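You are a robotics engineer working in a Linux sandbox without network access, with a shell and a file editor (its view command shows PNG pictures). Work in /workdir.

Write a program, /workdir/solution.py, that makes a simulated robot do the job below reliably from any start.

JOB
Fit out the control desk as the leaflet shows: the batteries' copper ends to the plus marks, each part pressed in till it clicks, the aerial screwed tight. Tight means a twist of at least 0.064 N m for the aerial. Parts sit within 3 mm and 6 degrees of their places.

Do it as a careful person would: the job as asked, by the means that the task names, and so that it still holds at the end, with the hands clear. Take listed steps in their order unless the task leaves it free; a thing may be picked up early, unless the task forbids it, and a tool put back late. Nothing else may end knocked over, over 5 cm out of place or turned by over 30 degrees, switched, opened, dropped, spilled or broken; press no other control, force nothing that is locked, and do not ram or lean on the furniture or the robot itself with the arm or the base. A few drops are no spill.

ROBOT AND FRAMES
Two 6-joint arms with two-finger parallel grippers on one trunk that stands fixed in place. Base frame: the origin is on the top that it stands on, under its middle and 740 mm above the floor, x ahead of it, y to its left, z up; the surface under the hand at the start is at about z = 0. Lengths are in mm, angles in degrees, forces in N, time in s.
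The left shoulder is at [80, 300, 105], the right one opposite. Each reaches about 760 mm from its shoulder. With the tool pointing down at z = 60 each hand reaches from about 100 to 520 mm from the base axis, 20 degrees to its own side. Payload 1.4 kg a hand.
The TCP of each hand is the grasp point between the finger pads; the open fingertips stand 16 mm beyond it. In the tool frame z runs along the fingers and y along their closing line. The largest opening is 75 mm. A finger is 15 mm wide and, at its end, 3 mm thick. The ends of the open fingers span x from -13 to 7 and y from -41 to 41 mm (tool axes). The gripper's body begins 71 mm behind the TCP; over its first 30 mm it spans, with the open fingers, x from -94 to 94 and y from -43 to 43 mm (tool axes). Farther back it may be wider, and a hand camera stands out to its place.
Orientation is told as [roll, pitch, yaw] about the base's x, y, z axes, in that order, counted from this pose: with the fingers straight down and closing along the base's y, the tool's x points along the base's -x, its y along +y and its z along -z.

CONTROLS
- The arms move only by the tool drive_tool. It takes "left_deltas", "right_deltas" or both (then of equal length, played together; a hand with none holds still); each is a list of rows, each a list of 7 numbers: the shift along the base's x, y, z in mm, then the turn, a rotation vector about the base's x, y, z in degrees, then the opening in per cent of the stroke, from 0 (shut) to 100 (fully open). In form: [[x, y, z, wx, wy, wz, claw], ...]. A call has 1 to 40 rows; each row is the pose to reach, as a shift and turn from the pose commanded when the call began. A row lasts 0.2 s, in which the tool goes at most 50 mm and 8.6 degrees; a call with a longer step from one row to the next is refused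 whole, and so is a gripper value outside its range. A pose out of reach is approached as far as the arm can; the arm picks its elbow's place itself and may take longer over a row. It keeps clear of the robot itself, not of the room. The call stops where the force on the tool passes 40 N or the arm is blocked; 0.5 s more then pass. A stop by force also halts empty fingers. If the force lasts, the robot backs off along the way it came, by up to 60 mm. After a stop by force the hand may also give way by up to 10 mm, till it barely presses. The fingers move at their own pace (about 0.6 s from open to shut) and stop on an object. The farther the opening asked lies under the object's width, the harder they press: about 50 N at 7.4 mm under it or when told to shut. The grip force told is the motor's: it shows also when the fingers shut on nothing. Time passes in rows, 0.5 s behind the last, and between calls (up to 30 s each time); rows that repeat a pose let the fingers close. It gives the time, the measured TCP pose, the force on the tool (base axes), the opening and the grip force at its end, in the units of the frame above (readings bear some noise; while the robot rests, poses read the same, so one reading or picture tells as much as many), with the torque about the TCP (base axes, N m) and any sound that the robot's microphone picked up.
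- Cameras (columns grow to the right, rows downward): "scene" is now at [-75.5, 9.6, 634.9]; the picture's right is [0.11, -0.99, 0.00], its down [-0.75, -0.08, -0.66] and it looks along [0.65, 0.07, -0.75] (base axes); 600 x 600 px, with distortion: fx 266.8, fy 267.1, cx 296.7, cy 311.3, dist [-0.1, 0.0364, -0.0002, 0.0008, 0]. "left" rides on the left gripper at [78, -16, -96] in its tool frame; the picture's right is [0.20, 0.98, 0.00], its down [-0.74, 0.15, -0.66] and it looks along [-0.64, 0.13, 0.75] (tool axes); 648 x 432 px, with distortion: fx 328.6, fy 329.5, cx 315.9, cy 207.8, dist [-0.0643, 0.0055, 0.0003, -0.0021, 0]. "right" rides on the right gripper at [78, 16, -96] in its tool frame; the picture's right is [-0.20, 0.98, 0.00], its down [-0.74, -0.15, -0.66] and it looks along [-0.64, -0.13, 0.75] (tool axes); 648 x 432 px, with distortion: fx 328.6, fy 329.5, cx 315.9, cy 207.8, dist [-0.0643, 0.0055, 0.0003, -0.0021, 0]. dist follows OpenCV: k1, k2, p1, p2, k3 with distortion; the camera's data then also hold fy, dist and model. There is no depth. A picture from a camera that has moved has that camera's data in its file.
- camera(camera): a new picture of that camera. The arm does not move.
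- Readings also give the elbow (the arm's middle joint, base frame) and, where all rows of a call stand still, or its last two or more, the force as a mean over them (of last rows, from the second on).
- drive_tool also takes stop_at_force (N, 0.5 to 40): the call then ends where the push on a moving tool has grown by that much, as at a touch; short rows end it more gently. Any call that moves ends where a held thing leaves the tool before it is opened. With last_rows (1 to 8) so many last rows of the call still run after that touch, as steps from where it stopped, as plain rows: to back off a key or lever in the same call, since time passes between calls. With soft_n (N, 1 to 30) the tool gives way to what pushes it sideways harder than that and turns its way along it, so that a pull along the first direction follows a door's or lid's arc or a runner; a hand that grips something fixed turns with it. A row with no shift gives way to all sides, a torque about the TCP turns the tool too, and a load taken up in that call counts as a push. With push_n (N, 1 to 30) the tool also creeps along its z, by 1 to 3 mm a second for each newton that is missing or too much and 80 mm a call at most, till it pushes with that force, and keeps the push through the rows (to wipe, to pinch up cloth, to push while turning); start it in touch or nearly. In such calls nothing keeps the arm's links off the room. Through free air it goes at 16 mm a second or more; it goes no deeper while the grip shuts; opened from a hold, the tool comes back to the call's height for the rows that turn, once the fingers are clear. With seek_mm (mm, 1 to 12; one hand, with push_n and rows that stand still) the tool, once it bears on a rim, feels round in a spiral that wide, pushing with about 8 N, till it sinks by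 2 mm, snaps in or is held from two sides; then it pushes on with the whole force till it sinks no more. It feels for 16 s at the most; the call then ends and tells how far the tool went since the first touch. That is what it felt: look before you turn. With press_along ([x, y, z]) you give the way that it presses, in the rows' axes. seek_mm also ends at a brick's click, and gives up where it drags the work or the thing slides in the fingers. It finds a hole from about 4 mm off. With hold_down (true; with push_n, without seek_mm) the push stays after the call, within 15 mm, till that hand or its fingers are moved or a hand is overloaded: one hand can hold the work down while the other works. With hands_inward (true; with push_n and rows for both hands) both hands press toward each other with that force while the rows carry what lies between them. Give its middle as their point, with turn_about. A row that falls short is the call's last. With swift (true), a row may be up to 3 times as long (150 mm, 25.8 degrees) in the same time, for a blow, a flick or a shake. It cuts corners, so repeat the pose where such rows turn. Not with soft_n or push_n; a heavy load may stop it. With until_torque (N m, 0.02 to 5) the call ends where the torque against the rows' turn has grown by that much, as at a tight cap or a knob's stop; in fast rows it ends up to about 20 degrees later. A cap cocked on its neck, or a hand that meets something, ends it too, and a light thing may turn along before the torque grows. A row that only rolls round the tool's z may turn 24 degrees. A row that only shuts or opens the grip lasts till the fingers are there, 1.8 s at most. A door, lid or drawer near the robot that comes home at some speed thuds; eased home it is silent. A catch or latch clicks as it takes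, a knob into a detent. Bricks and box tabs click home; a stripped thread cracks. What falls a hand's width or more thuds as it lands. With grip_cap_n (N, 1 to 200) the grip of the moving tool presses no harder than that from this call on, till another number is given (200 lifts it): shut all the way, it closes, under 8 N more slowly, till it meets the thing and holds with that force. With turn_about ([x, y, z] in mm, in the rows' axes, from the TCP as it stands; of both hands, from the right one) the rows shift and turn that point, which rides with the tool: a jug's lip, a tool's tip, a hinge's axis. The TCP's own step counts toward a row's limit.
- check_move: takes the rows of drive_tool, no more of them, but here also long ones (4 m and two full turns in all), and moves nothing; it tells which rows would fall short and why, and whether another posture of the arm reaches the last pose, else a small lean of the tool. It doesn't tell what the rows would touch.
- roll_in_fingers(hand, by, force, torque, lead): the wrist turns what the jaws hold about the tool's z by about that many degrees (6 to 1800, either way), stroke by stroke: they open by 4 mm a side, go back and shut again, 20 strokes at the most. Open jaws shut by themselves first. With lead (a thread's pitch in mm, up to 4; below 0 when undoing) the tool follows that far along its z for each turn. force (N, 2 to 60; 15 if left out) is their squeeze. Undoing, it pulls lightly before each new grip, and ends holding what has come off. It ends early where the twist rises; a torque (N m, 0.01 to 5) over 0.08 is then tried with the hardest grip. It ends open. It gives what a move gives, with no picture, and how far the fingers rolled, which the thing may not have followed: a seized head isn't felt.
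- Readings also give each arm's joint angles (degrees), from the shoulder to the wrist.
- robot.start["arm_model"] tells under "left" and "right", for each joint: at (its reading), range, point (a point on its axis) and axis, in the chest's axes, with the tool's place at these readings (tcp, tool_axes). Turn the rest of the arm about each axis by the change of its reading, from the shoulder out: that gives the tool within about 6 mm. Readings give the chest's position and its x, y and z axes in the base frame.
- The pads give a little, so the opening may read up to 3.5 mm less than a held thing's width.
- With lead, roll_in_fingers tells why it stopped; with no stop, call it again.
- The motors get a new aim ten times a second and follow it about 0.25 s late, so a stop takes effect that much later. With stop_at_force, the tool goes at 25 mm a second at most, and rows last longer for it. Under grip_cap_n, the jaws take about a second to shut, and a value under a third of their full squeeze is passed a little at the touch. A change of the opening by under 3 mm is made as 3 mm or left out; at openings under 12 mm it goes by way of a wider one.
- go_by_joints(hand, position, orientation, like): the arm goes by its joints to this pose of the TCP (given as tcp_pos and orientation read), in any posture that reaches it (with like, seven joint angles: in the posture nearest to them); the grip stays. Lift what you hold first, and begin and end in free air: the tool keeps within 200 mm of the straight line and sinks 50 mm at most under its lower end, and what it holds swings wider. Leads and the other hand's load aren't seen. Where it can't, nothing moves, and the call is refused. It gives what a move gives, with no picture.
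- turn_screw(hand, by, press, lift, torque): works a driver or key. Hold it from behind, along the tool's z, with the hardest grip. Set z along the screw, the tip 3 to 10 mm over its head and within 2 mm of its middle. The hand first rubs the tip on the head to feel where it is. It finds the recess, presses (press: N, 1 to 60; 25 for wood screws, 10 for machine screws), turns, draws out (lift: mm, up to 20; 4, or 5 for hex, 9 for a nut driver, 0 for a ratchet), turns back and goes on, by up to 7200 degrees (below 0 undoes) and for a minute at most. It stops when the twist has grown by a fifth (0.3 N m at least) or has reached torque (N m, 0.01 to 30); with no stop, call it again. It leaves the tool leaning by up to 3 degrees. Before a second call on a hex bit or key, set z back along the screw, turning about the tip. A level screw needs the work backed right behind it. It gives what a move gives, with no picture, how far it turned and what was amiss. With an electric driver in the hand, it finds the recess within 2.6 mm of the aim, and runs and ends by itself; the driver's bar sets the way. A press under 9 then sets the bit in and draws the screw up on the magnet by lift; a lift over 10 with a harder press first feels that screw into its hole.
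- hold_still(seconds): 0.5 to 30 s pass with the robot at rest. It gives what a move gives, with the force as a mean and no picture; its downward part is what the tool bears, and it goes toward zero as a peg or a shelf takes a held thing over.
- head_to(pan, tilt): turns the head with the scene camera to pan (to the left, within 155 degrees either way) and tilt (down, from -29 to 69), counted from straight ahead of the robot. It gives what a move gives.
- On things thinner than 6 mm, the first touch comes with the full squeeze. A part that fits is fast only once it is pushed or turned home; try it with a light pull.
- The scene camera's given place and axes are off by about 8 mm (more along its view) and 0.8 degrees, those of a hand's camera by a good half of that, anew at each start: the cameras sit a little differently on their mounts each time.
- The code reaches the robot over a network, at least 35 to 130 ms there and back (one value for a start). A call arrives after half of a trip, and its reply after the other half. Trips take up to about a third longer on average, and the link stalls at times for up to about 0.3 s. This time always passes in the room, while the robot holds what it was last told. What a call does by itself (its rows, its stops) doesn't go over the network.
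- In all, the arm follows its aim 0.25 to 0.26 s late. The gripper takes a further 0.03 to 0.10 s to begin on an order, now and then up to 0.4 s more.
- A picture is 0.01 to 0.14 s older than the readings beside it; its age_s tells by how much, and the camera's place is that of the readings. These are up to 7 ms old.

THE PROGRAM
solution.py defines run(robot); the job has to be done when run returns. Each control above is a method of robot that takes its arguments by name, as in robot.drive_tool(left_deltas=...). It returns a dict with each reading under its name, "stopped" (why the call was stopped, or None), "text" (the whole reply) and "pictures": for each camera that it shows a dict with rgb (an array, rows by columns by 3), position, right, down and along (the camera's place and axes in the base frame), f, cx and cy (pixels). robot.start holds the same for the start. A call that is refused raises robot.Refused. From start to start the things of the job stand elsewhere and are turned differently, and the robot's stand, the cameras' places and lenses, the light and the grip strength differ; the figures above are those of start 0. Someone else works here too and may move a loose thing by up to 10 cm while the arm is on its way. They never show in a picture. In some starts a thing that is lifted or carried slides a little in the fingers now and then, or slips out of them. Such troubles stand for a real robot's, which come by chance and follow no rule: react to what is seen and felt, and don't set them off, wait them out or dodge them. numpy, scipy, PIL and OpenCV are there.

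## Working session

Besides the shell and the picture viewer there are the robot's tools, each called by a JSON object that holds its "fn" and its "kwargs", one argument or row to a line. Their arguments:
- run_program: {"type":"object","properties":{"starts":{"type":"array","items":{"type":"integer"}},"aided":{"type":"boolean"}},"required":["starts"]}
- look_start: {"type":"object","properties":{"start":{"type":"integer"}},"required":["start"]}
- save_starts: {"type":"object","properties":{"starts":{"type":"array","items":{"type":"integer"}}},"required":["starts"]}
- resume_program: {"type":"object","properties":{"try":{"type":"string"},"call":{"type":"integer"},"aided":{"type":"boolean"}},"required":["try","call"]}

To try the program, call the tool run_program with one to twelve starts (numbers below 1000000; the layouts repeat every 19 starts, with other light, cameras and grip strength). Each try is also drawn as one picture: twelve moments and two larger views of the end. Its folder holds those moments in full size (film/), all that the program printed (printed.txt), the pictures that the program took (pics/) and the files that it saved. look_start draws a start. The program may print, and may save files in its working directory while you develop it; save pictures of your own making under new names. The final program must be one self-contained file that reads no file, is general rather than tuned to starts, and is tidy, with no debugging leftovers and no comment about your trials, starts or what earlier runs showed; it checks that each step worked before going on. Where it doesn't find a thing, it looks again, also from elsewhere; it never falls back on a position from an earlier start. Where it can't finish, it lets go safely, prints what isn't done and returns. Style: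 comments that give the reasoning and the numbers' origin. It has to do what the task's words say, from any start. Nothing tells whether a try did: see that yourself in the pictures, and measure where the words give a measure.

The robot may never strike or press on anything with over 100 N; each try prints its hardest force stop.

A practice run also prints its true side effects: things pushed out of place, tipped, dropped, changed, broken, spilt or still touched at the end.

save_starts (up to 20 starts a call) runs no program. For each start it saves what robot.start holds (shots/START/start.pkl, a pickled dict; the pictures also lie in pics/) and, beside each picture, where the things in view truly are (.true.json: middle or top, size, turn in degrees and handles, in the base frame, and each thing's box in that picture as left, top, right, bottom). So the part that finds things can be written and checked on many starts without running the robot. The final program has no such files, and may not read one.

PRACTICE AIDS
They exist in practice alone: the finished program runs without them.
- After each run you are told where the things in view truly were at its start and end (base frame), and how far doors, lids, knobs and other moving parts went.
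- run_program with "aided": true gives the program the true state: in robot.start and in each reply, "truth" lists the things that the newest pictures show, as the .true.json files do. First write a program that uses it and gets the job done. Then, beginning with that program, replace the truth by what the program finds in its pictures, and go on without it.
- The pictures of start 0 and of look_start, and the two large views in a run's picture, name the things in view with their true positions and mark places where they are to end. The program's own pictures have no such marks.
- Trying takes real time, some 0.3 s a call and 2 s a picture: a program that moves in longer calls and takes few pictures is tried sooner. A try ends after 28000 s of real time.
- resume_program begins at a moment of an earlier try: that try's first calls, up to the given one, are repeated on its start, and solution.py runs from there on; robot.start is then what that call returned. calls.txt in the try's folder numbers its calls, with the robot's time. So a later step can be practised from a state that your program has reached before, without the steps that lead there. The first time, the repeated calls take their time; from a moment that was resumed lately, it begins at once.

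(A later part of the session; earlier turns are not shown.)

```bash
cd /workdir && cat src/65_planning.py src/70_surveying.py src/75_handling.py
```

```text
# ---------------------------------------------------------------------------
# Planning: routes through joint space, grasps, and where to set a part down to take it anew
# ---------------------------------------------------------------------------

PARKED = {hand: np.array([25.0 * side, -20.0, 65.0, 75.0, 0.0, 0.0]) for hand, side in SIDE.items()}
ROUTE_MARGIN = 25.0  # the arm trails its command and cuts corners
HOVER = 45.0  # from this far back along the fingers the camera has the part in full view
LIFT = 35.0
SLACK = 4.0  # each finger passes a part by this much
REGRASP = 60.0  # what setting a part down and taking it again costs, in the units of tool_costs


def other_hand(hand):
    return "right" if hand == "left" else "left"


def room_at(arm, q, spheres, boxes):
    """The clearance of the arm at each of a stack of read joint angles."""
    own = carried(arm.calibration.tool(arm.hand, q), spheres)
    return np.minimum(clearance(np.concatenate([own, link_spheres(arm.hand, q)], -2), boxes), own_clearance(arm.hand, q))


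def find_route(arm, goal, boxes):
    """The cheapest way to the goal, straight or by way of lifted postures."""
    hand, spheres, ends = arm.hand, arm.spheres(), np.array([arm.q, goal])
    nodes = [*ends]
    for q in ends:
        tool = forward(hand, q)
        inward = unit((BASE[hand] - tool[:3, 3]) * [1, 1, 0])
        nodes += [solve(hand, shift(*(up * UP + back * inward)) @ tool) for up, back in ((35, 0), (80, 10), (130, 60), (60, -60))]
        nodes.append(np.r_[np.clip(q[0], -50, 50), PARKED[hand][1:5], q[5]])
    nodes = np.array([np.clip(q, JOINT_MIN + 2, JOINT_MAX - 2) for q in nodes if np.isfinite(q).all()])
    end_room, end_places = room_at(arm, ends, spheres, boxes), forward(hand, ends)[:, :3, 3]

    def leg_cost(a, b):
        rows = len(joints_between(hand, a, b))
        q = np.linspace(a, b, 2 * rows + 1)[1:]
        # Near its two ends the route can't have more room than they have.
        away = norm(forward(hand, q)[:, None, :3, 3] - end_places)
        wanted = np.minimum(ROUTE_MARGIN, (end_room + 0.4 * away).min(1))
        room = room_at(arm, q, spheres, boxes)
        if (room < np.minimum(wanted - 2, 0.4 * wanted)).any():
            return np.inf
        return rows + 1 + 0.4 * np.maximum(wanted - room, 0).sum()

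    cost, before, waiting = np.r_[0.0, np.full(len(nodes) - 1, np.inf)], {}, set(range(len(nodes)))
    while 1 in waiting:
        here = min(waiting, key=lambda k: cost[k])
        if cost[here] == np.inf:
            raise Setback(f"no clear way for the {hand} arm")
        waiting.remove(here)
        for there in sorted(waiting):
            if 1 in waiting and cost[here] + 2 < min(cost[there], cost[1]):
                through = cost[here] + leg_cost(nodes[here], nodes[there])
                if through < cost[there]:
                    cost[there], before[there] = through, here
    route = [1]
    while before[route[0]]:
        route.insert(0, before[route[0]])
    return nodes[route]


def way_in(tools):
    """The poses that the hand passes as it comes along its fingers, and goes straight up with the part."""
    tools = tools[..., None, :, :]
    return np.concatenate([tools @ shift(z=[0, -12, -26, -HOVER]), shift(z=[LIFT]) @ tools], -3)


def tool_costs(bench, arm, tools, widths, without=None):
    """What speaks against taking or leaving a part at each of a stack of tool poses; inf where it can't be done."""
    hand, shape = arm.hand, tools.shape[:-2]
    tools, widths = tools.reshape(-1, 4, 4), np.broadcast_to(widths, shape).ravel()
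    lean = angle_between(tools[:, :3, 2], -UP)
    costs = np.where(lean < 62, 0.15 * lean, np.inf)
    for failed in [tool for name, tool in bench.failures if name == hand]:
        costs += 60 * ((norm(tools[:, :3, 3] - failed[:3, 3]) < 15) & (norm(tools[:, :3, :3] - failed[:3, :3]).max(-1) < 0.15))
    chosen = np.flatnonzero(costs < np.inf)
    stops = way_in(tools[chosen])
    q = arm.calibration.joints(hand, stops)
    spare, own = joint_room(q).min(1), np.nan_to_num(own_clearance(hand, q).min(1))
    costs[chosen] += np.where((spare > 2) & (own > -8), np.maximum(15 - spare, 0) + 1.5 * np.maximum(20 - own, 0), np.inf)
    costs[chosen] += 0.01 * abs(np.nan_to_num(q[:, 0, 5])) + 0.05 * np.maximum(norm(tools[chosen, :3, 3] - BASE[hand]) - 380, 0)
    groups = (bench.ground(), placed(bench.desk, DESK_BULK),
              bench.clutter(without) + arm_boxes(other_hand(hand), PARKED[other_hand(hand)]))
    for width in np.unique(widths):
        live = (widths[chosen] == width) & (costs[chosen] < np.inf)
        spheres = np.concatenate([carried(stops[live], hand_spheres(hand, width + 2 * SLACK)), link_spheres(hand, q[live])], -2)
        for boxes, plenty, passed in zip(groups, (4, 6, 12), (1, 5, 5)):  # leaving never brings the ground nearer
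            room = clearance(spheres[:, :passed], boxes, plenty).min(1)
            costs[chosen[live]] += np.where(room > 0.7, 40 * (1 - room / plenty) ** 2, np.inf)
    return costs.reshape(shape)


def hold_costs(bench, arms, thing, poses, holds=None):
    """For the thing at each of the poses, each hand and each hold: the least cost over its twins, and that tool pose."""
    kind = thing.kind
    tools = poses[:, None, None] @ kind.twins[None, None] @ kind.holds[None, :, None]
    costs = np.full((len(poses), len(arms), *tools.shape[1:3]), np.inf)
    for side, arm in enumerate(arms):
        for_arm = slice(None) if holds is None else holds[side]
        if len(kind.holds[for_arm]):
            costs[:, side][:, for_arm] = tool_costs(bench, arm, tools[:, for_arm], kind.widths[for_arm, None], thing)
    return costs.min(-1), np.take_along_axis(tools[:, None], costs.argmin(-1)[..., None, None, None], 3)[:, :, :, 0]


def free_placements(bench, thing, rest, count):
    """Poses for the thing on level ground with room round it, at some spread places."""
    kind = thing.kind
    x, y = grid(np.arange(-230, 131, 15.0), np.arange(-285, 286, 15.0))
    spots = apply(bench.board, np.c_[x, y, np.zeros(len(x))])
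    spots[:, 2] = ground_height(bench.board, spots)
    size = norm(apply(rest, kind.shape.corners)[:, :2]).max() + 4
    probes = np.c_[spots[:, :2], np.full(len(x), BOARD_TOP + 2), np.full(len(x), size)][:, None]
    room = clearance(probes, placed(bench.desk, DESK_BULK) + bench.clutter(thing), 70)
    level = (abs((abs(np.c_[x, y]) - BOARD_HALF).max(1)) > size) & (clearance(probes, placed(bench.board, BATTERY_PEGS)) > 0)
    merit = np.where(level & (room > 12), room - 0.15 * norm(spots - (290, 0, 0)), -np.inf)
    chosen = []
    while len(chosen) < count and merit.max() > -np.inf:
        chosen.append(spots[merit.argmax()])
        merit[norm(spots - chosen[-1]) < 100] = -np.inf
    alike = np.sum((rest @ kind.twins @ inverse(rest))[:, 2, 2] > 0.9999)  # turns about the vertical that change nothing
    return np.array([shift(*spot) @ rot_z(yaw) @ rest for spot in chosen for yaw in np.arange(0, 360 / alike, 30)]).reshape(-1, 4, 4)


class Plan:
    """How to take a thing, and where to put it: on the ground, or in its seat if stopover is None."""

    def __init__(self, cost, thing, arm, hold, tool, stopover=None):
        self.cost, self.thing, self.arm, self.hold, self.tool, self.stopover = cost, thing, arm, hold, tool, stopover


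def plan_move(bench, arms, thing, seat, stops):
    """The first move of the cheapest chain of grasps that ends with the thing in its seat, setting it down at most stops times."""
    take, tools = (each[0] for each in hold_costs(bench, arms, thing, thing.pose[None]))
    fit_in = hold_costs(bench, arms, thing, (bench.desk @ seat.local)[None])[0][0]
    onward, choice = fit_in, np.full(fit_in.shape, -1)
    if stops and take.min() < np.inf:
        stopovers = np.concatenate([free_placements(bench, thing, rest, 2 + stops * 2) for rest in thing.kind.rests[:stops]])
        # With one stop only the holds that are good at one end or the other matter.
        useful = (take < take.min() + 30) | (fit_in < fit_in.min() + 20) if stops == 1 else None
        there = hold_costs(bench, arms, thing, stopovers, useful)[0]
        for _ in range(2 * stops - 1 if len(stopovers) else 0):
            via = there + REGRASP + (there + onward).min((1, 2))[:, None, None]
            onward, choice = np.minimum(fit_in, via.min(0)), np.where(fit_in <= via.min(0), -1, via.argmin(0))
    total = take + onward
    best = np.unravel_index(total.argmin(), total.shape)
    return Plan(total[best], thing, arms[best[0]], best[1], tools[best], stopovers[choice[best]] if choice[best] >= 0 else None)


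def best_plan(bench, arms, seat):
    """The simplest good plan for any loose part that suits the seat."""
    plans = []
    for stops, good_enough in enumerate((85, 200, np.inf)):
        for thing in bench.loose(seat.kind):
            plans.append(plan_move(bench, arms, thing, seat, stops))
            if stops and plans[-1].cost < good_enough:
                break
        best = min(plans, key=lambda plan: plan.cost)
        if best.cost < good_enough:
            return best
    return None


# ---------------------------------------------------------------------------
# Getting about and looking round
# ---------------------------------------------------------------------------


class Surveyor:
    """Moves the arms through free air, calibrates them on the desk and finds the loose parts."""

    def __init__(self, robot):
        self.robot = robot
        self.bench = self.first_look()
        self.arms = [Arm(robot, hand, self.bench.calibration) for hand in SIDE]
        self.lookouts = {}

    def first_look(self):
        return Bench(self.robot.start["pictures"]["scene"])

    def other(self, arm):
        return self.arms[arm is self.arms[0]]

    def travel(self, arm, q):
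        """One arm works at a time; the other waits high up on its own side."""
        idle = self.other(arm)
        if abs(idle.q - PARKED[idle.hand]).max() > 5:
            self.park(idle)
        arm.follow(find_route(arm, q, self.bench.obstacles(arm.load) + arm_boxes(idle.hand, idle.q)))

    def park(self, arm):
        idle = self.other(arm)
        arm.follow(find_route(arm, PARKED[arm.hand], self.bench.obstacles(arm.load) + arm_boxes(idle.hand, idle.q)))

    def clear_postures(self, arm, tools, margin):
        """The joint angles of those tool poses that are in easy reach and have this much room."""
        q = self.bench.calibration.joints(arm.hand, tools)
        q = q[joint_room(q) > 5]
        idle = other_hand(arm.hand)
        boxes = self.bench.obstacles() + arm_boxes(idle, PARKED[idle])
        return q[room_at(arm, q, hand_spheres(arm.hand, OPEN), boxes) > margin] if len(q) else q

    def calibrate(self, arm):
        """Three pictures of the desk from different sides give the arm's joint offsets and the camera's mount."""
        bench, calibration = self.bench, self.bench.calibration
        pictures = [self.robot.start["pictures"][arm.hand]]
        yaw, tilt = grid(np.arange(-180, 180, 15.0), (0, -15, -25))
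        postures = self.clear_postures(arm, shift(*bench.desk[:3, 3]) @ rot_z(yaw) @ rot_y(tilt) @ TOOL_DOWN @ shift(z=-105), 12)
        sights = unit((forward(arm.hand, postures) @ arm.mount)[:, :3, 3] - bench.desk[:3, 3])
        arm.mount = find_mount(arm.hand, pictures)[0]
        tried, views = [], []
        while len(views) < 3:
            if len(tried) >= min(7, len(postures)):
                raise Setback(f"the {arm.hand} hand's camera doesn't find the desk")
            effort = abs(postures - arm.q).sum(1) / 3000
            tried.append(np.argmin(effort + (sights @ sights[tried].T).max(1) if tried else effort))
            self.travel(arm, postures[tried[-1]])
            view = arm.look()
            pictures.append(view.picture)
            seen = search_desk(bench.outline, view, bench.desk, *((15, 2.5) if views else (39, 7.5)))
            log("  desk", gap(bench.desk, seen.pose), seen.share, seen.count)  #DEV
            if seen.share > 0.6 and seen.count > 100:
                before = bench.desk
                calibration.learn(arm.hand, arm.q, seen)
                bench.move_all(bench.desk @ inverse(before))
                views.append((view.picture, inverse(seen.pose) @ view.pose, arm.tool))
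        first = View(views[0][0], bench.desk @ views[0][1])
        cover_hand(first, first.pose @ inverse(arm.mount), OPEN)
        arm.balance = desk_balance(first, bench.desk)
        log("  mount", gap(arm.mount, find_mount(arm.hand, pictures)[0]), find_mount(arm.hand, pictures)[1], arm.balance.round(2).tolist())  #DEV
        for picture, from_desk, _ in views:
            view = View(picture, bench.desk @ from_desk, arm.balance)
            cover_hand(view, view.pose @ inverse(arm.mount), OPEN)
            bench.read_marks(view, bench.desk)
            bench.absorb(view)

    def plan_lookouts(self, arm, spots):
        """Postures from which the hand's camera looks down on the bench, and which spots each one shows well."""
        x, y, yaw, pitch = grid(np.arange(60, 480, 70.0), SIDE[arm.hand] * np.arange(-60, 440, 70.0),
                                np.arange(-180, 180, 45.0), (0.0, 22.0))
        tools = shift(x, y, 160) @ rot_z(yaw) @ rot_y(pitch) @ TOOL_DOWN
        postures = self.clear_postures(arm, tools, 20)
        view = View(self.robot.start["pictures"][arm.hand], arm.mount)
        cover_hand(view, STILL, OPEN)
        view.blocked = cv2.dilate(view.blocked, np.ones((31, 31), np.uint8))  # room for the rest of a part
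        view.blocked[:25] = view.blocked[-25:] = view.blocked[:, :25] = view.blocked[:, -25:] = 1
        view.blockers, shown = self.bench.blockers(), []
        for view.pose in self.bench.calibration.tool(arm.hand, postures) @ arm.mount:
            shown.append(view.sees(spots) * ramp(norm(spots - view.eye), 430, 320))
        return postures, np.array(shown)

    def survey(self, kinds, limit, near=None):
        """Looks round until all parts of these kinds are found, starting about the place near."""
        bench = self.bench
        half = np.add(BOARD_HALF, ZONE_MARGIN)
        local = np.c_[(*grid(np.arange(-half[0], 200, 30), np.arange(-half[1], half[1], 30)),)]
        spots = apply(bench.board, np.c_[local, np.full(len(local), 5)])
        interest = np.where((abs(local) < np.add(BOARD_HALF, 20)).all(1), 1.0, 0.25)
        if near is not None:
            interest *= 1 + 9 * (norm(spots - near) < 130)  # things are moved by 10 cm at the most
        lookouts = [self.plan_lookouts(arm, spots) for arm in self.arms]
        for _ in range(limit):
            if not any(bench.wanting(kind, SURE) for kind in kinds):
                break
            weights = interest * any(bench.wanting(kind) for kind in kinds)
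            for thing in bench.things:
                if thing.score < SURE and thing.kind in kinds:
                    weights[norm(spots - thing.place) < 35] += 10
            choices = []
            for arm, (postures, shown) in zip(self.arms, lookouts):
                effort = 150 + abs(postures - arm.q).max(1) + 150 * (abs(self.other(arm).q - PARKED[other_hand(arm.hand)]).max() > 5)
                worth = shown @ weights / effort
                choices.append((worth.max(), worth.argmax(), arm, postures, shown))
            _, best, arm, postures, shown = max(choices, key=lambda choice: choice[0])
            interest *= 1 - 0.85 * shown[best]
            # The next look should come from somewhere else.
            shown *= np.minimum(abs(postures - postures[best]).max(1) / 80, 1)[:, None]
            self.travel(arm, postures[best])
            bench.absorb(arm.look())


# ---------------------------------------------------------------------------
# Taking a part, setting it down, pressing it home
# ---------------------------------------------------------------------------

PRESS_STEPS = (12, 20, 28, 36)  # N; push fits need 6 to 30, and the joints' friction takes some


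class Fitter(Surveyor):
    def reach(self, arm, tool):
        """Goes through free air to a hover pose."""
        q = self.bench.calibration.joints(arm.hand, tool)
        if joint_room(q) < 0:
            raise Setback("a pose is out of reach")
        self.travel(arm, q)

    def confirm_reach(self, arm, tool):
        """Near its own base, only the robot itself knows how far it will go."""
        if own_clearance(arm.hand, self.bench.calibration.joints(arm.hand, way_in(tool))).min() < 15:
            if "short" in self.robot.check_move(**{arm.hand + "_deltas": arm.rows([arm.reading_for(tool)])})["text"]:
                raise Setback("the arm can't get that close to itself")

    def take(self, plan):
        """Hovers, looks, and grips the thing where it is seen to be."""
        bench, arm, thing, tool = self.bench, plan.arm, plan.thing, plan.tool
        kind, width = thing.kind, thing.kind.widths[plan.hold]
        self.attempt = (arm.hand, tool)
        arm.opening = OPEN
        for _ in range(3):
            self.reach(arm, tool @ shift(z=-HOVER))
            view = arm.look()
            bench.absorb(view)
            keep("hover", view=view, kind=kind.name, pose=thing.pose, width=arm.width, tool=arm.tool)  #DEV
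            if thing not in bench.things or thing.view is not view:
                bench.doubt(thing)
                raise Setback(f"the {kind.name} isn't as it was last seen")
            tools = thing.pose @ kind.twins @ kind.holds[plan.hold]
            costs = tool_costs(bench, arm, tools, width, thing) + 0.1 * np.array([apart(tool, each)[1] for each in tools])
            if costs.min() > plan.cost + 25:
                raise Setback(f"there is no room to take the {kind.name} that way")
            (mm, degrees), tool = apart(tool, tools[costs.argmin()]), tools[costs.argmin()]
            log("   hover", kind.name, thing.place, "moved", mm, degrees, "cost", costs.min(), "score", thing.score)  #DEV
            if mm < 15 and degrees < 20:
                break
        arm.opening = width + 2 * SLACK
        arm.straight(tool @ shift(z=-HOVER))
        self.confirm_reach(arm, tool)
        arm.straight(tool @ shift(z=-24))
        arm.ease(tool, 3)
        arm.grip(0)
        if abs(arm.width - width + 1.5) > 4:  # the pads give by up to 3.5 mm
            self.let_go(arm, max(arm.width, width))
            bench.doubt(thing)
            raise Setback(f"the fingers missed the {kind.name}")
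        arm.load, arm.in_hand = thing, inverse(arm.tool) @ thing.pose
        arm.held_width = arm.width
        arm.straight(shift(z=LIFT) @ arm.tool, 7.0)
        self.check_load(arm, arm.look(), 3.0)

    def let_go(self, arm, width, back=HOVER):
        """Opens just enough, and leaves along the fingers."""
        tool = arm.tool
        if arm.load is not None:
            arm.load.pose, arm.load = tool @ arm.in_hand, None
        arm.grip(width + 2 * SLACK)
        arm.straight(tool @ shift(z=-back), 9.0)

    def check_load(self, arm, view, doubt):
        """Finds how the part lies in the fingers. doubt: by how many mm it may have slid since it was last seen."""
        thing, tool = arm.load, arm.tool
        kind, view.blockers = thing.kind, []
        if arm.width < arm.held_width - 4:
            raise Setback(f"the {kind.name} has slipped out")

        def fitted(start, mm):
            # The pads centre the part and square it; it can slide between them and swing about the closing line.
            spread = np.array([mm, 0.7 * mm, mm, mm, 2 * mm, mm])
            turn = np.kron(np.eye(2), tool[:3, :3])
            trust = turn @ np.diag(spread**-2) @ turn.T
            return judged(view, kind, fit(kind.shape, tool @ start, [view], trust, (3 * mm + 2, 2 * mm + 1, 3, 2)))

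        best = fitted(arm.in_hand, doubt)
        if best.share < 0.7:
            slides = [shift(x, 0, z) @ rot_y(swing) for x, z, swing in
                      ((5, 0, 0), (-5, 0, 0), (0, 5, 0), (0, -5, 0), (0, 10, 0), (0, 0, 12), (0, 0, -12), (0, 0, 25), (0, 0, -25))]
            best = max([best] + [fitted(slide @ arm.in_hand, 3.0) for slide in slides], key=lambda found: found.share)
        log("   load", gap(arm.in_hand, inverse(tool) @ best.pose), "share", best.share, best.count, "score", best.score, "w", arm.width)  #DEV
        keep("load", view=view, kind=kind.name, pose=best.pose, width=arm.width, tool=tool)  #DEV
        if best.share < 0.35:
            raise Setback(f"the {kind.name} isn't seen in the fingers")
        arm.in_hand = inverse(tool) @ best.pose
        thing.pose = best.pose

    def tool_for(self, arm, poses):
        """The best way to bring the part, as it lies in the fingers, to one of the poses: (cost, the part's pose)."""
        poses = (poses[:, None] @ arm.load.kind.twins).reshape(-1, 4, 4)
        costs = tool_costs(self.bench, arm, poses @ inverse(arm.in_hand), arm.width, arm.load)
        return costs.min(), poses[costs.argmin()]

    def set_down(self, arm, pose):
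        thing = arm.load
        cost, pose = self.tool_for(arm, pose[None]) if pose is not None else (np.inf, None)
        for rest in thing.kind.rests:
            if cost == np.inf:
                cost, pose = self.tool_for(arm, free_placements(self.bench, thing, rest, 5))
        if cost == np.inf:
            raise Setback(f"there is nowhere to set the {thing.kind.name} down")
        self.reach(arm, shift(z=LIFT) @ pose @ inverse(arm.in_hand))
        self.check_load(arm, arm.look(), 1.5)
        tool = pose @ inverse(arm.in_hand)
        arm.straight(shift(z=10) @ tool, 8.0)
        arm.straight(shift(z=-5) @ tool, 3.0)  # the height is known to 3 mm, and the soft arm presses only lightly
        log("   down", gap(tool, arm.tool))  #DEV
        arm.play([shift(z=max(arm.read[2, 3] - arm.aim[2, 3] - 2, 0)) @ arm.aim])
        self.let_go(arm, arm.width + 2)
        thing.range = np.inf
        arm.grip(OPEN)
        self.bench.absorb(arm.look())

    def see_desk(self, arm, view):
        """The desk's pose as this picture has it."""
        bench = self.bench
        view.blockers = [(kind.shape.solids, bench.desk @ seat.local) for seat in bench.seats if seat.filled for kind in [seat.kind]]
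        if arm.load is not None:
            view.cover(arm.load.kind.shape.solids, arm.tool @ arm.in_hand, 4)
        seen = fit(bench.outline, bench.desk, [view], [4, 4, 3, 1, 1, 2], (9, 6, 3, 2))
        if seen.share < 0.7:
            seen = max(seen, search_desk(bench.outline, view, bench.desk, 18, 7.5), key=lambda found: found.count)
        log("   desk", gap(bench.desk, seen.pose), seen.share, seen.count)  #DEV
        if seen.share < 0.5 or seen.count < 30:
            raise Setback("the desk isn't where it was")
        return seen

    def line_up(self, arm, seat):
        """Brings the part to just above its socket. Part and desk are measured in the same
        picture, so the arm's own errors drop out. Gives the part's pose when seated."""
        bench = self.bench
        cost, target = self.tool_for(arm, (bench.desk @ seat.local)[None])
        if cost == np.inf:
            raise Setback(f"the {seat.kind.name} can't be fitted as it is held")
        local = inverse(bench.desk) @ target
        self.attempt = (arm.hand, target @ inverse(arm.in_hand))
        self.reach(arm, shift(z=seat.depth + 26) @ target @ inverse(arm.in_hand))
        for height, steps in ((9, 2), (2, 3)):
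            view = arm.look()
            self.check_load(arm, view, 1.5)
            seen = self.see_desk(arm, view)
            keep("lineup", view=view, kind=seat.kind.name, pose=arm.load.pose, desk=seen.pose, width=arm.width, tool=arm.tool)  #DEV
            target = seen.pose @ local
            arm.ease(seen.pose @ shift(z=seat.depth + height) @ local @ inverse(arm.in_hand), steps)
        return target

    def press_in(self, arm, seat):
        target = self.line_up(arm, seat)
        point = apply(arm.in_hand, [seat.kind.middle])[0]

        def height():
            return (arm.tool @ arm.in_hand)[2, 3] - target[2, 3]

        home = shift(z=-height()) @ arm.aim
        clicks, force = arm.clicks, 4
        arm.play([*poses_between(arm.aim, home, 2.5, 3), arm.pushing(home, force, point)])
        log("   in", gap(target, arm.tool @ arm.in_hand))  #DEV
        for harder in PRESS_STEPS:
            if arm.clicks > clicks:
                break
            arm.play([arm.pushing(home, each, point) for each in np.linspace(force, harder, 4)[1:]] + [arm.pushing(home, harder, point)])
            force = harder
            log("   push", force, gap(target, arm.tool @ arm.in_hand), arm.clicks - clicks)  #DEV
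        rest = shift(z=max(height(), 0)) @ home
        arm.play([arm.pushing(rest, each, point) for each in np.linspace(force, -2, 5)[1:]])
        log("   eased", gap(target, arm.tool @ arm.in_hand))  #DEV
        thing = arm.load
        self.let_go(arm, arm.width, 35)
        view = arm.look()
        seen = self.see_desk(arm, view)
        view.blockers = [(DESK_BODY, seen.pose)] if seat.kind is not BATTERY else []
        found = fit(seat.kind.shape, seen.pose @ inverse(self.bench.desk) @ target, [view], [3, 3, 4, 3, 3, 3], (8, 5, 3, 2))
        log("   seated", gap(seat.local, inverse(seen.pose) @ found.pose), found.share)  #DEV
        keep("seated", view=view, kind=seat.kind.name, pose=found.pose, desk=seen.pose, width=arm.width, tool=arm.tool)  #DEV
        seat.filled = True
        self.bench.things.remove(thing)
        self.bench.outline.bay_covered |= seat.kind is COVER
```

```bash
cd /workdir && ls runs && cat dev/data.py
```

```text
002_start1
003_start12
004_start12
005_start12
006_start10
006_start18
006_start25
006_start6
007_start26
007_start6
008_start13
008_start18
008_start6
008_start7
009_start12
009_start6
010_start0
010_start5
import sys,pickle,glob,json,os
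sys.path.insert(0,'/workdir/dev')
from lib import *
np.set_printoptions(precision=1,suppress=True,linewidth=220)
def picfiles(run): return [f for f in sorted(glob.glob(f'/workdir/runs/{run}/pics/*.png'),key=lambda f:int(os.path.basename(f).split('_')[0])) if not os.path.basename(f).startswith('000')]
def loadpic(f):
    j=json.load(open(f[:-4]+'.json'));j['rgb']=cv2.imread(f)[...,::-1].copy()
    if 'f' not in j: print(list(j))
    return j
def records(run,tags=None):
    F=picfiles(run);out=[]
    with open(f'/workdir/runs/{run}/keep.pkl','rb') as fh:
        while True:
            try: tag,k=pickle.load(fh)
            except EOFError: break
            if tags and tag not in tags: continue
            for a,b in list(k.items()):
                if isinstance(b,dict) and 'cam' in b and b['n']:
                    k[a]=View(loadpic(F[b['n']-1]),b['pose'],b['balance']);k[a].file=F[b['n']-1];k[a].n=b['n']
            out.append((tag,k))
    return out
def crop(view,point,half=60,scale=4,overlay=None,label=None):
    c=view.project(np.array([point],float))[0];x0,y0=np.round(c-half).astype(int)
    M=np.array([[scale,0,-x0*scale+(scale-1)/2],[0,scale,-y0*scale+(scale-1)/2]],float)
    im=cv2.warpAffine(view.picture['rgb'][...,::-1],M,(int(2*half*scale),)*2,flags=cv2.INTER_CUBIC)
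    for px,col in overlay or []:
        for p in px@M[:,:2].T+M[:,2]: cv2.circle(im,tuple(int(round(v*4)) for v in p),4,col,-1,cv2.LINE_AA,2)
    im=im[::-1,::-1].copy()
    if label: cv2.putText(im,label,(3,14),0,0.45,(0,255,255),1,cv2.LINE_AA)
    return im
def sheet(ims,cols,out='/workdir/v/a.png'):
    ims=list(ims)
    while len(ims)%cols: ims.append(ims[0]*0)
    cv2.imwrite(out,np.vstack([np.hstack(ims[i:i+cols]) for i in range(0,len(ims),cols)]))
K={k.name:k for k in KINDS}
def board_of(s):
    from layouts import layout
    L={t['name']:t for t in layout(s%19)};return shift(*L['radio board']['centre'][:2],9)@rot_z(L['radio board']['yaw']+90)
def prepared(run):
    s=int(run.split('start')[1]);R=records(run);B=board_of(s)
    end=[k for t,k in R if t=='end'][0];desk=desk_pose(*end['cal'][18:]);bal={}
    for t,k in R:
        if 'view' not in k: continue
        v=k['view'];cover_hand(v,v.pose@inverse(end['mounts'][k['hand']]),k['width'])
        if t=='desk' and k['hand'] not in bal:
            pts=apply(k['fit'],np.c_[(*grid(np.arange(-110,111,10.),[-62,26,62]),np.zeros(69))])
            px=v.project(pts);bal[k['hand']]=neutralising(v.lookup(v.picture['rgb'],px[v.shows(px)]))
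        v.balance=np.float32(bal[k['hand']])
    return R,B,desk
```

{"fn": "run_program", "kwargs": {
  "starts": [2,4],
  "aided": true
}}

```text
start 2: the program ran to its end; ended at 554 s after 331 calls; force stops 0; side effects: co stick2 is still touched; picture: runs/011_start2/film.png
truly, at the start (base frame, mm): control desk middle [306.0, 102.0, 35.0], turned -19.0 degrees; battery middle [255.0, 295.0, 16.0], turned 90.0 degrees; battery middle [301.0, 295.0, 16.0], turned -90.0 degrees; battery middle [365.0, 270.0, 16.0], turned 45.0 degrees; battery cover middle [397.0, -219.0, 20.0], turned 179.0 degrees; radio module middle [292.0, -171.0, 26.0], turned -75.0 degrees; trim knob middle [222.0, -95.0, 19.0], turned -147.0 degrees; arming plug middle [244.0, -143.0, 18.0], turned 94.0 degrees; joystick module middle [450.0, 298.0, 25.0], turned -30.0 degrees; joystick module middle [314.0, -87.0, 25.0], turned 150.0 degrees; aerial middle [350.0, 368.0, 55.0], turned -90.0 degrees; teal t-shirt middle [293.0, -411.0, 32.0], its own corners (two of the hem, then the upper outer ends) [[214.0, -415.0, 1.0], [286.0, -407.0, 1.0], [342.0, -509.0, 1.0], [238.0, -334.0, 1.0]], the middle of its top edge [377.0, -433.0, 5.0], 21% lying open; radio board middle [320.0, 90.0, 12.0], turned -90.0 degrees; control desk leaflet middle [592.0, 63.0, 133.0], turned -91.0 degrees; duster middle [281.0, 614.0, 18.0], its own corners [[375.0, 666.0, 5.0], [372.0, 579.0, 10.0], [190.0, 607.0, 1.0], [243.0, 700.0, 1.0]], 25% lying open
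truly, at the end (base frame, mm): control desk middle [306.0, 102.0, 35.0], turned -18.0 degrees; battery middle [366.0, 269.0, 16.0], turned 45.0 degrees; battery cover middle [300.0, 85.0, 52.0], turned 162.0 degrees; radio module middle [290.0, 155.0, 57.0], turned -19.0 degrees; trim knob middle [352.0, 133.0, 59.0], turned 32.0 degrees; arming plug middle [243.0, -142.0, 18.0], turned 139.0 degrees; joystick module middle [450.0, 297.0, 25.0], turned -29.0 degrees; joystick module middle [385.0, -176.0, 65.0], turned 120.0 degrees; aerial middle [350.0, 368.0, 55.0], turned -90.0 degrees; teal t-shirt middle [293.0, -411.0, 32.0], its own corners (two of the hem, then the upper outer ends) [[214.0, -415.0, 1.0], [286.0, -407.0, 1.0], [342.0, -509.0, 1.0], [238.0, -334.0, 1.0]], the middle of its top edge [377.0, -433.0, 5.0], 21% lying open; radio board middle [320.0, 90.0, 12.0], turned -90.0 degrees; control desk leaflet middle [592.0, 63.0, 133.0], turned -91.0 degrees; duster middle [281.0, 614.0, 18.0], its own corners [[375.0, 666.0, 5.0], [372.0, 579.0, 10.0], [190.0, 607.0, 1.0], [243.0, 700.0, 1.0]], 25% lying open
the battery isn't as it was last seen
the battery isn't as it was last seen
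there is no room to take the battery that way
the left arm stopped short (out of reach)
the left arm stopped short (stopped in row 4 (left hand): the arm was blocked (arm near the robot's body); the commanded pose is now the measured one)
the left arm stopped short (out of reach)
the left arm stopped short (out of reach)
the left arm stopped short (out of reach)
the left arm stopped short (out of reach)
the left arm stopped short (out of reach)
the left arm stopped short (out of reach)
there is no room to take the arming plug that way
the joystick module can't be fitted as it is held
stop

start 4: the program ran to its end; ended at 171 s after 86 calls; force stops 0; side effects: co cell1 is still touched; picture: runs/011_start4/film.png
truly, at the start (base frame, mm): control desk middle [318.0, -34.0, 35.0], turned -100.0 degrees; battery middle [104.0, 148.0, 7.0], turned -78.0 degrees; battery middle [272.0, 308.0, 7.0], turned 154.0 degrees; battery middle [277.0, 149.0, 16.0], turned -76.0 degrees; battery middle [347.0, 145.0, 16.0], turned -90.0 degrees; battery cover middle [394.0, -378.0, 19.0], turned 82.0 degrees; radio module middle [257.0, -271.0, 22.0], turned -73.0 degrees; trim knob middle [308.0, -311.0, 19.0], turned -164.0 degrees; arming plug middle [212.0, -310.0, 28.0], turned -90.0 degrees; joystick module middle [415.0, 135.0, 37.0], turned -82.0 degrees; joystick module middle [308.0, -229.0, 25.0], turned 104.0 degrees; aerial middle [350.0, 218.0, 55.0], turned -90.0 degrees; duster middle [281.0, 464.0, 18.0], its own corners [[375.0, 516.0, 5.0], [372.0, 429.0, 10.0], [190.0, 457.0, 1.0], [243.0, 550.0, 1.0]], 25% lying open; radio board middle [320.0, -60.0, 12.0], turned -90.0 degrees; teal t-shirt middle [293.0, -561.0, 32.0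], its own corners (two of the hem, then the upper outer ends) [[214.0, -565.0, 1.0], [286.0, -557.0, 1.0], [342.0, -659.0, 1.0], [238.0, -484.0, 1.0]], the middle of its top edge [377.0, -583.0, 5.0], 21% lying open; control desk leaflet middle [597.0, -45.0, 133.0], turned -92.0 degrees
truly, at the end (base frame, mm): control desk middle [318.0, -34.0, 35.0], turned -100.0 degrees; battery middle [104.0, 147.0, 40.0], turned -78.0 degrees; battery middle [322.0, -6.0, 35.0], turned -101.0 degrees; battery middle [347.0, 145.0, 16.0], turned -90.0 degrees; battery cover middle [394.0, -378.0, 19.0], turned 82.0 degrees; radio module middle [257.0, -271.0, 22.0], turned -73.0 degrees; trim knob middle [308.0, -311.0, 19.0], turned -164.0 degrees; arming plug middle [212.0, -310.0, 28.0], turned -90.0 degrees; joystick module middle [415.0, 135.0, 37.0], turned -82.0 degrees; joystick module middle [308.0, -229.0, 25.0], turned 104.0 degrees; aerial middle [350.0, 218.0, 55.0], turned -90.0 degrees; radio board middle [320.0, -60.0, 12.0], turned -90.0 degrees; duster middle [281.0, 464.0, 18.0], its own corners [[375.0, 516.0, 5.0], [372.0, 429.0, 10.0], [190.0, 457.0, 1.0], [243.0, 550.0, 1.0]], 25% lying open; teal t-shirt middle [293.0, -561.0, 32.0], its own corners (two of the hem, then the upper outer ends) [[214.0, -565.0, 1.0], [286.0, -557.0, 1.0], [342.0, -659.0, 1.0], [238.0, -484.0, 1.0]], the middle of its top edge [377.0, -583.0, 5.0], 21% lying open
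the battery can't be fitted as it is held
stop
```

```bash
cd /workdir && cut -c1-260 runs/011_start4/dev.txt
```

```text
scene [ 319.1  -38.1 -100.2] 0.65 0.72
  #1 drive r 9r [-116.5 -107.7  294.   -13.8  -60.4  -22.7  100. ] t 5.1 [ 284.2 -402.3  409.3] [  0.  -59.4 -24.5] [0.2 0.  0.5] 75.0
  #2 drive l 12r [ -93.1 -311.    40.6   -8.1  -14.4  -59.7  100. ] t 8.3 [304.9 -13.7 146.9] [  0.  -14.6 -59.6] [-4.3  5.3 -2.2] 75.0
  #3 pic 1 left
  desk [-2.6 -0.1  4.9 -1.5 -0.   2.8] 0.97 339.82
  #4 drive l 12r [-29.3 -35.   -6.3  -4.1  -9.9  74.8 100. ] t 12.7 [275.2 -49.5 140.6] [  0.2 -24.9  14.8] [ 3.4 -6.9  3. ] 75.0
  #5 pic 2 left
  desk [ 0.6 -2.8  2.8 -0.8 -0.8 -0.3] 0.94 368.42
  #6 drive l 23r [  65.1   49.9    0.     0.    -0.  -135.   100. ] t 18.6 [341.6  -0.1 140.1] [  -0.1  -24.7 -119.8] [ 0.9 -1.1  0.5] 75.0
  #7 pic 3 left
  desk [ 0.   0.5 -1.6 -0.3  0.  -0. ] 0.88 327.47
  mount [-0.  0.  0. -0.  0. -0.] 0.99 [0.99, 1.0, 1.07]
    found battery [346.4 148.5  15.7] up [-0.  0.  1.] 0.9 []
    found battery [275.4 151.5  17.2] up [-0.  0.  1.] 0.92 []
    found aerial [350.4 221.   55. ] up [ 0. -0.  1.] 0.97 []
    found battery [ 304.4 -234.3   15.3] up [0. 0. 1.] 0.44 []
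    found radio module [ 251.9 -268.4   21.8] up [0. 1. 0.] 0.49 []
    found arming plug [ 187.  -347.    17.3] up [-0.  1. -0.] 0.5 []
    found joystick module [ 310.5 -220.6   25.8] up [0. 1. 0.] 0.65 []
  #8 drive l 19r [-57.8 403.9 268.3 -33.9 -31.1 139.3 100. ] t 28.3 [283.  403.6 408.7] [  0.4 -59.7  24.4] [0.6 1.6 6. ] 75.0
  #9 drive r 13r [  12.   353.2 -262.1   -8.3   47.1   66.2  100. ] t 31.7 [295.1 -51.5 149.7] [  0.  -15.1  44.8] [-2.  -2.9 -1. ] 75.0
  #10 pic 4 right
  desk [ 4.7 14.3  7.7  2.8 -2.7 -0.6] 0.93 336.28
  #11 drive r 11r [ 41.4 -19.2  -6.3  10.7  -1.4  74.8 100. ] t 36.1 [336.2 -68.7 142.1] [  0.3 -24.9 120.2] [5.7 2.9 3.1] 75.0
  #12 pic 5 right
  desk [-0.7 -0.8 -0.5 -0.2  0.3  0.1] 0.92 341.8
  #13 drive r 23r [ -60.6   60.6    0.    -0.    -0.  -150.   100. ] t 41.9 [275.3  -8.7 140.6] [ -0.7 -24.7 -29.7] [2.5 4.3 1.9] 75.0
  #14 pic 6 right
  desk [ 0.2  1.1  1.5  0.4 -0.2  0.1] 0.92 341.39
  mount [ 0.   0.1  0.1  0.   0.  -0. ] 1.0 [0.95, 1.0, 1.09]
    found battery [270.7 309.4   7.2] up [ 0. -0.  1.] 0.98 []
    found joystick module [413.2 136.5  35.5] up [-0.  0.  1.] 0.93 []
    found battery [100.3 150.7   6.9] up [0. 0. 1.] 0.87 []
    found trim knob [ 299.7 -312.9   17.7] up [ 0. -0.  1.] 0.67 []
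  #15 drive r 9r [   3.5 -205.5   20.2   16.4   16.   -14.7  100. ] t 48.8 [ 280.8 -215.5  163.1] [  2.6  -2.3 -45.7] [1.7 0.2 1.4] 75.0
  #16 pic 7 right
    doubt joystick module [ 308.  -222.7   25.8] 0.35 0.6
    found battery cover [ 381.1 -367.3   24.9] up [0.  0.1 1. ] 0.51 []
    found radio module [ 247.2 -272.7   21.1] up [ 0.  1. -0.] 0.51 ['radio module']
    found joystick module [ 298.4 -230.9   23.5] up [0. 1. 0.] 0.89 ['joystick module']
  #17 drive r 7r [ -69.  -147.3   -1.7   -4.9    0.6   44.8  100. ] t 52.9 [ 211.8 -362.4  161. ] [-1.8 -3.8 -0.4] [-2.9  0.2 -2.3] 75.0
  #18 pic 8 right
    doubt arming plug [ 184.5 -349.1   17.3] 0.0 0.05
    found battery cover [ 378.8 -384.1   18.8] up [0.1 0.  1. ] 0.79 ['battery cover']
    found radio module [ 243.5 -275.    21.3] up [-0.  1. -0.] 0.89 ['radio module']
    found arming plug [ 198.1 -313.3   28.6] up [-0.  0.  1.] 0.55 []
  #19 drive r 18r [133.9 151.    5.3 -32.2   9.6 130.9 100. ] t 59.5 [ 343.6 -212.7  165.6] [ -4.8  22.5 132.6] [1.5 0.4 0.4] 75.0
  #20 pic 9 right
  #21 drive r 8r [-135.1 -220.4   -1.1   -0.2   -0.   -45.   100. ] t 62.6 [ 211.6 -431.9  165.4] [-5.2 23.1 88. ] [2.1 1.6 1.6] 75.0
  #22 pic 10 right
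    found arming plug [ 199.4 -314.5   29.5] up [ 0. -0.  1.] 0.56 ['arming plug']
  #23 drive r 22r [  19.2   40.2  -11.6   23.2  -25.7 -159.6  100. ] t 68.7 [ 226.6 -390.1  152.5] [  8.7   3.  -71.9] [-0.6  0.8 -0.4] 75.0
  #24 drive r 8r [ 48.2 -46.4   8.6  19.9   1.4 -60.3 100. ] t 71.1 [ 276.1 -437.6  161.2] [   3.2   20.8 -134.1] [ 2.7 -2.   1.8] 75.0
  #25 pic 11 right
  #26 drive r 9r [-70.1 291.7   3.1   1.9  -0.8  45.  100. ] t 74.3 [ 208.  -146.5  165. ] [  3.3  23.  -89.4] [ 0.3 -0.6 -1.4] 75.0
  #27 pic 12 right
  #28 drive r 18r [-75.9   7.3  -4.3 -15.9 -30.1 131.  100. ] t 79.2 [ 131.  -138.6  159.9] [ 1.2 -4.  44.1] [ 0.4 -0.3 -1.1] 75.0
  #29 pic 13 right
  #30 drive r 18r [ 67.3  -1.2   4.6 -29.1 -18.9 131.1 100. ] t 84.3 [ 198.7 -140.5  165.4] [ -4.5  22.7 177.6] [-1.7 -0.5 -1. ] 75.0
  #31 pic 14 right
  #32 drive r 12r [ 152.6 -290.6    0.5   16.5   17.3  -87.4  100. ] t 88.2 [ 350.7 -431.4  165.9] [-4.   1.9 89.8] [-2.2  1.2 -2.3] 75.0
  #33 pic 15 right
  #34 drive r 16r [-67.3  26.6 244.6  41.3 -58.3 -99.9 100. ] t 92.6 [ 283.9 -403.2  408. ] [ -0.6 -59.3 -24.1] [-1.3 -1.1 -2.8] 75.0
  #35 drive l 23r [  59.5 -389.7 -202.8   99.1   33.5 -126.7  100. ] t 98.1 [341.2  14.8 210. ] [  17.3   16.7 -142.4] [ 2.9 -2.4  2.8] 75.0
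  #36 drive l 4r [-70.5 -73.8 -42.4  14.3  -0.3 -28.1 100. ] t 99.5 [272.6 -58.8 166.8] [   3.3   22.1 -175.3] [-1.3  4.5 -1.7] 75.0
  #37 pic 16 left
  #38 drive l 22r [ 68.9 419.  203.1 -94.  -17.3 132.7 100. ] t 105.2 [342.1 359.  366.6] [ 25.4 -45.  -21.8] [-1.   0.2 -4.9] 75.0
  #39 drive l 5r [-57.9  44.5  42.  -14.8 -14.9  25.9 100. ] t 106.8 [284.2 404.8 408. ] [  0.7 -59.7  24.3] [-0.4 -0.6 -4.6] 75.0
  #40 drive r 22r [ -80.8  -36.7 -246.   103.8  -27.  -118.2  100. ] t 112.2 [ 202.5 -440.7  164. ] [   3.8   22.5 -178.6] [ 1.6  1.3 -2.3] 75.0
  #41 pic 17 right
    found arming plug [ 198.3 -314.7   29.4] up [0. 0. 1.] 0.57 ['arming plug']
  #42 drive r 12r [ 77.3 224.4  -0.4 -17.8  17.1  87.3 100. ] t 116.0 [ 280.2 -215.9  163.7] [  4.    0.7 -91.2] [ 2.  -1.4  0.6] 75.0
  #43 pic 18 right
  #44 drive r 12r [-71.8   2.9  -3.3  -5.2  -1.2  89.8 100. ] t 119.9 [ 209.9 -213.2  160.9] [ 1.2 -3.8 -0.9] [ 0.9 -0.4 -0.6] 75.0
  #45 pic 19 right
  #46 drive r 8r [  72.5 -218.7    2.6   -5.7    0.3   44.8  100. ] t 123.2 [ 279.1 -430.6  162.4] [-3.6 -1.4 44.4] [-3.1  1.7 -2.5] 75.0
  #47 pic 20 right
PLAN battery [273.1 149.4  17.2] left 0 24.92 False
  #48 drive r 12r [  2.7  28.1 247.1  13.9 -60.4 -61.  100. ] t 127.2 [ 284.2 -403.8  408.8] [ -0.3 -59.7 -24.3] [1.9 1.1 3.6] 75.0
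  #49 drive l 16r [ -15.2 -259.3 -333.7   34.1   55.5  -83.7  100. ] t 131.3 [267.6 143.9  78.4] [  8.7  -2.1 -72.7] [1.8 0.  2.5] 75.0
  #50 pic 21 left
   hover battery [271.1 150.1  15.3] moved 2.11 8.0 cost 8.17 score 0.92
  #51 drive l 2r [ 6.   3.  -1.3 -1.8  7.7 -0.4 29.3] t 133.1 [274.5 147.4  75.4] [  1.2  -1.6 -72.9] [ 0.3 -0.7 -0.1] 22.1
  #52 drive l 2r [  0.2  -0.2 -21.1   0.   -0.    0.   29.3] t 134.2 [274.3 147.2  55.8] [  1.   -1.4 -73. ] [0.2 0.3 1.7] 22.1
  #53 drive l 2r [ 0.2  0.1 -8.5  0.1  0.1 -0.  29.3] t 135.2 [273.9 148.4  47.8] [  1.   -1.3 -72.9] [ 0.1 -1.   0.7] 22.1
  #54 drive l 2r [ 0.6 -0.6 -8.8  0.   0.1 -0.1 29.3] t 136.3 [275.3 147.5  39.7] [  0.9  -1.1 -73.2] [-0.1 -1.   0.5] 22.1
  #55 drive l 2r [-0.3  0.1 -9.  -0.   0.1  0.1 29.3] t 137.3 [275.1 147.4  29.8] [  0.8  -1.1 -73.3] [-0.9  0.3  2. ] 22.1
    ease miss [-0.3  0.2  0.6 -0.1 -0.   0.2]
  #56 drive l 1r [0. 0. 0. 0. 0. 0. 0.] t 138.4 [274.6 147.9  29.3] [  0.8  -1.  -73.2] [ 0.5 -0.1  2.3] 12.9
  #57 drive l 6r [-0.7  0.9 36.2  0.1 -0.2 -0.1  0. ] t 140.2 [274.1 148.9  61.4] [  0.7  -0.8 -73.2] [ 0.5 -0.8 -1.4] 12.9
  #58 pic 22 left
   load [ 1.1 -0.2 -0.8 -0.2  1.4 -0.8] share 1.0 35.0 score 0.87 w 12.9
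  #59 drive l 7r [  44.5 -155.7   21.6   -1.2   -0.1  -25.1    0. ] t 142.8 [318.4  -5.2  85.2] [  0.8  -2.1 -97.9] [-4.4  6.2 -2.1] 12.9
  #60 pic 23 left
   load [-0.3 -0.   0.5  0.  -0.5  0.7] share 0.92 33.27 score 0.81 w 12.9
   desk [-2.8  0.5 -0.5  0.2  0.5 -0.3] 0.96 235.54
  #61 drive l 2r [-1.  -0.9 -8.1  0.3  0.2  0.   0. ] t 144.1 [317.8  -7.2  79.4] [  0.9  -2.2 -98.2] [0.3 0.2 0.2] 12.9
  #62 drive l 2r [-1.3 -0.2 -9.7  0.6  0.4  0.3  0. ] t 145.2 [316.7  -8.2  69.7] [  0.4  -1.7 -98.2] [ 4.  -5.6  1.5] 12.9
    ease miss [-0.3  1.1 -0.7  0.1  0.1  0.4]
  #63 pic 24 left
   load [ 0.4 -0.2 -0.5 -0.   0.1 -0.6] share 0.84 30.1 score 0.73 w 12.9
   desk [-1.6 -1.9  1.5 -0.2  0.1 -0.3] 0.96 219.58
  #64 drive l 1r [ 0.3 -0.5 -2.1 -0.1 -0.1 -0.1  0. ] t 146.3 [317.1  -8.1  67.5] [  0.3  -1.7 -98.2] [ 2.  -1.4  0.4] 12.9
  #65 drive l 1r [ 0.3 -1.  -2.  -0.2 -0.2 -0.1  0. ] t 147.1 [317.1  -9.1  66.7] [  0.4  -1.8 -98.2] [ 0.8 -0.1  1. ] 12.9
  #66 drive l 1r [ 0.5 -0.7 -2.9 -0.2 -0.2 -0.2  0. ] t 148.0 [316.6 -10.1  59.4] [  0.5  -1.9 -98.4] [-1.7  2.6 -1. ] 12.9
    ease miss [ 1.1  0.2  4.  -0.2 -0.2 -0. ]
  #67 drive l 6r [ -2.6   0.4 -19.6   0.3   1.   -0.    0. ] t 149.8 [316.6 -10.   54.3] [  0.4  -1.9 -98.4] [ 1.4 -1.8  6.8] 12.9
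   in [-1.2  0.   6.9  0.2  0.3  0. ]
  #68 drive l 4r [ -5.5   1.2 -15.1   0.6   2.    0.    0. ] t 151.3 [316.2  -9.2  47.3] [  0.4  -2.2 -98.3] [ 1.3 -2.   8. ] 12.9 !! heard: snap
   push 12 [-1.6  0.9 -0.1 -0.1  0.3  0.1] 0
  #69 drive l 4r [ -5.9   1.7 -14.8   0.6   2.    0.1   0. ] t 152.7 [316.   -9.3  45.3] [  0.3  -2.2 -98.3] [ 2.2 -2.1 14.1] 12.9
   push 20 [-1.9  0.8 -2.1 -0.1  0.4  0.1] 0
  #70 drive l 4r [ -6.2   2.2 -14.5   0.6   2.    0.1   0. ] t 154.2 [315.2  -9.7  44.5] [  0.4  -2.4 -98.4] [-1.4  4.7 17.1] 12.9
   push 28 [-2.7  0.4 -2.9 -0.3  0.4  0. ] 0
  #71 drive l 4r [ -6.6   2.7 -14.1   0.6   2.    0.1   0. ] t 155.6 [314.1  -8.7  42.5] [  0.5  -2.6 -98.4] [ 1.2 -0.3 24. ] 12.9
   push 36 [-3.8  1.4 -4.9 -0.5  0.3  0. ] 0
  #72 drive l 4r [28.1 -8.4 69.9 -2.7 -9.5 -0.3  0. ] t 157.1 [317.4  -7.3  50.5] [  0.8  -2.2 -98.2] [-3.4  5.7 -8.1] 12.9
   eased [-0.4  2.7  3.1 -0.2 -0.   0.2]
  #73 drive l 1r [ 0.   0.   0.   0.   0.   0.  27.9] t 158.1 [317.4  -8.8  50.9] [  0.9  -2.3 -98.3] [-3.   4.4 -1.7] 20.7
  #74 drive l 4r [-1.4  4.8 32.5 -0.1  0.4  0.2 27.9] t 159.6 [316.5  -6.7  80.4] [  0.6  -2.  -98.3] [ 3.  -3.7  0.2] 20.7
  #75 pic 25 left
   desk [-2.6 -0.1  1.   0.   0.3 -0.3] 0.91 235.76
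   seated [ 1.7  0.1  0.4 -0.  -0.3 -0.9] 0.81
PLAN battery [100.3 150.7   6.9] left 0 63.19 False
  #76 drive l 7r [-216.8  153.2  -18.9    0.5    0.8   23.8  100. ] t 162.3 [101.  147.2  66.1] [ -0.2  -1.3 -74.3] [ 0. -5.  1.] 74.8
  #77 pic 26 left
   hover battery [ 98.6 147.8   8.9] moved 4.96 8.07 cost 21.64 score 0.87
  #78 drive l 2r [-10.5  -4.3   1.    1.3  -7.7  -0.3  29.3] t 163.9 [ 89.3 143.2  66.1] [  7.7  -2.2 -75. ] [ 0.3  3.7 -2.6] 22.1
  #79 check l 1r [  6.5   0.2 -44.7   0.   -0.    0.   29.3] t None !! every row is in reach
  #80 drive l 2r [  3.    0.1 -20.8   0.   -0.    0.   29.3] t 165.1 [ 91.5 142.8  47.7] [  7.7  -2.5 -74.8] [-1.3 -0.8  1. ] 22.1
  #81 drive l 2r [ 1.7  0.  -8.2  0.  -0.  -0.  29.3] t 166.1 [ 93.4 142.5  39. ] [  7.7  -2.4 -74.8] [-0.9  0.1  1.3] 22.1
  #82 drive l 2r [ 1.6  0.2 -7.9 -0.  -0.1 -0.1 29.3] t 167.2 [ 95.4 143.   32.1] [  7.7  -2.5 -74.9] [-0.2  1.3  1.6] 22.1
  #83 drive l 2r [ 1.3 -0.1 -8.9  0.  -0.1 -0.  29.3] t 168.2 [ 96.  139.1  24.2] [  7.7  -3.3 -75. ] [ 0.6 -2.4  2.8] 22.1
    ease miss [ 0.6  3.7 -1.1  0.8  0.1  0.1]
  #84 drive l 1r [0. 0. 0. 0. 0. 0. 0.] t 169.2 [ 96.9 140.   23.5] [  7.7  -2.9 -74.8] [-0.3 -0.3  2.5] 12.9
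  #85 drive l 6r [-0.8 -2.4 36.9 -0.5  0.2  0.3  0. ] t 171.1 [ 97.1 140.   57. ] [  7.6  -2.9 -74.8] [-0.1 -3.2  0. ] 12.9
  #86 pic 27 left
   load [ 0.3 -0.3 -1.4 -0.2  1.2 -0.2] share 1.0 38.0 score 0.8 w 12.9
SETBACK the battery can't be fitted as it is held
```

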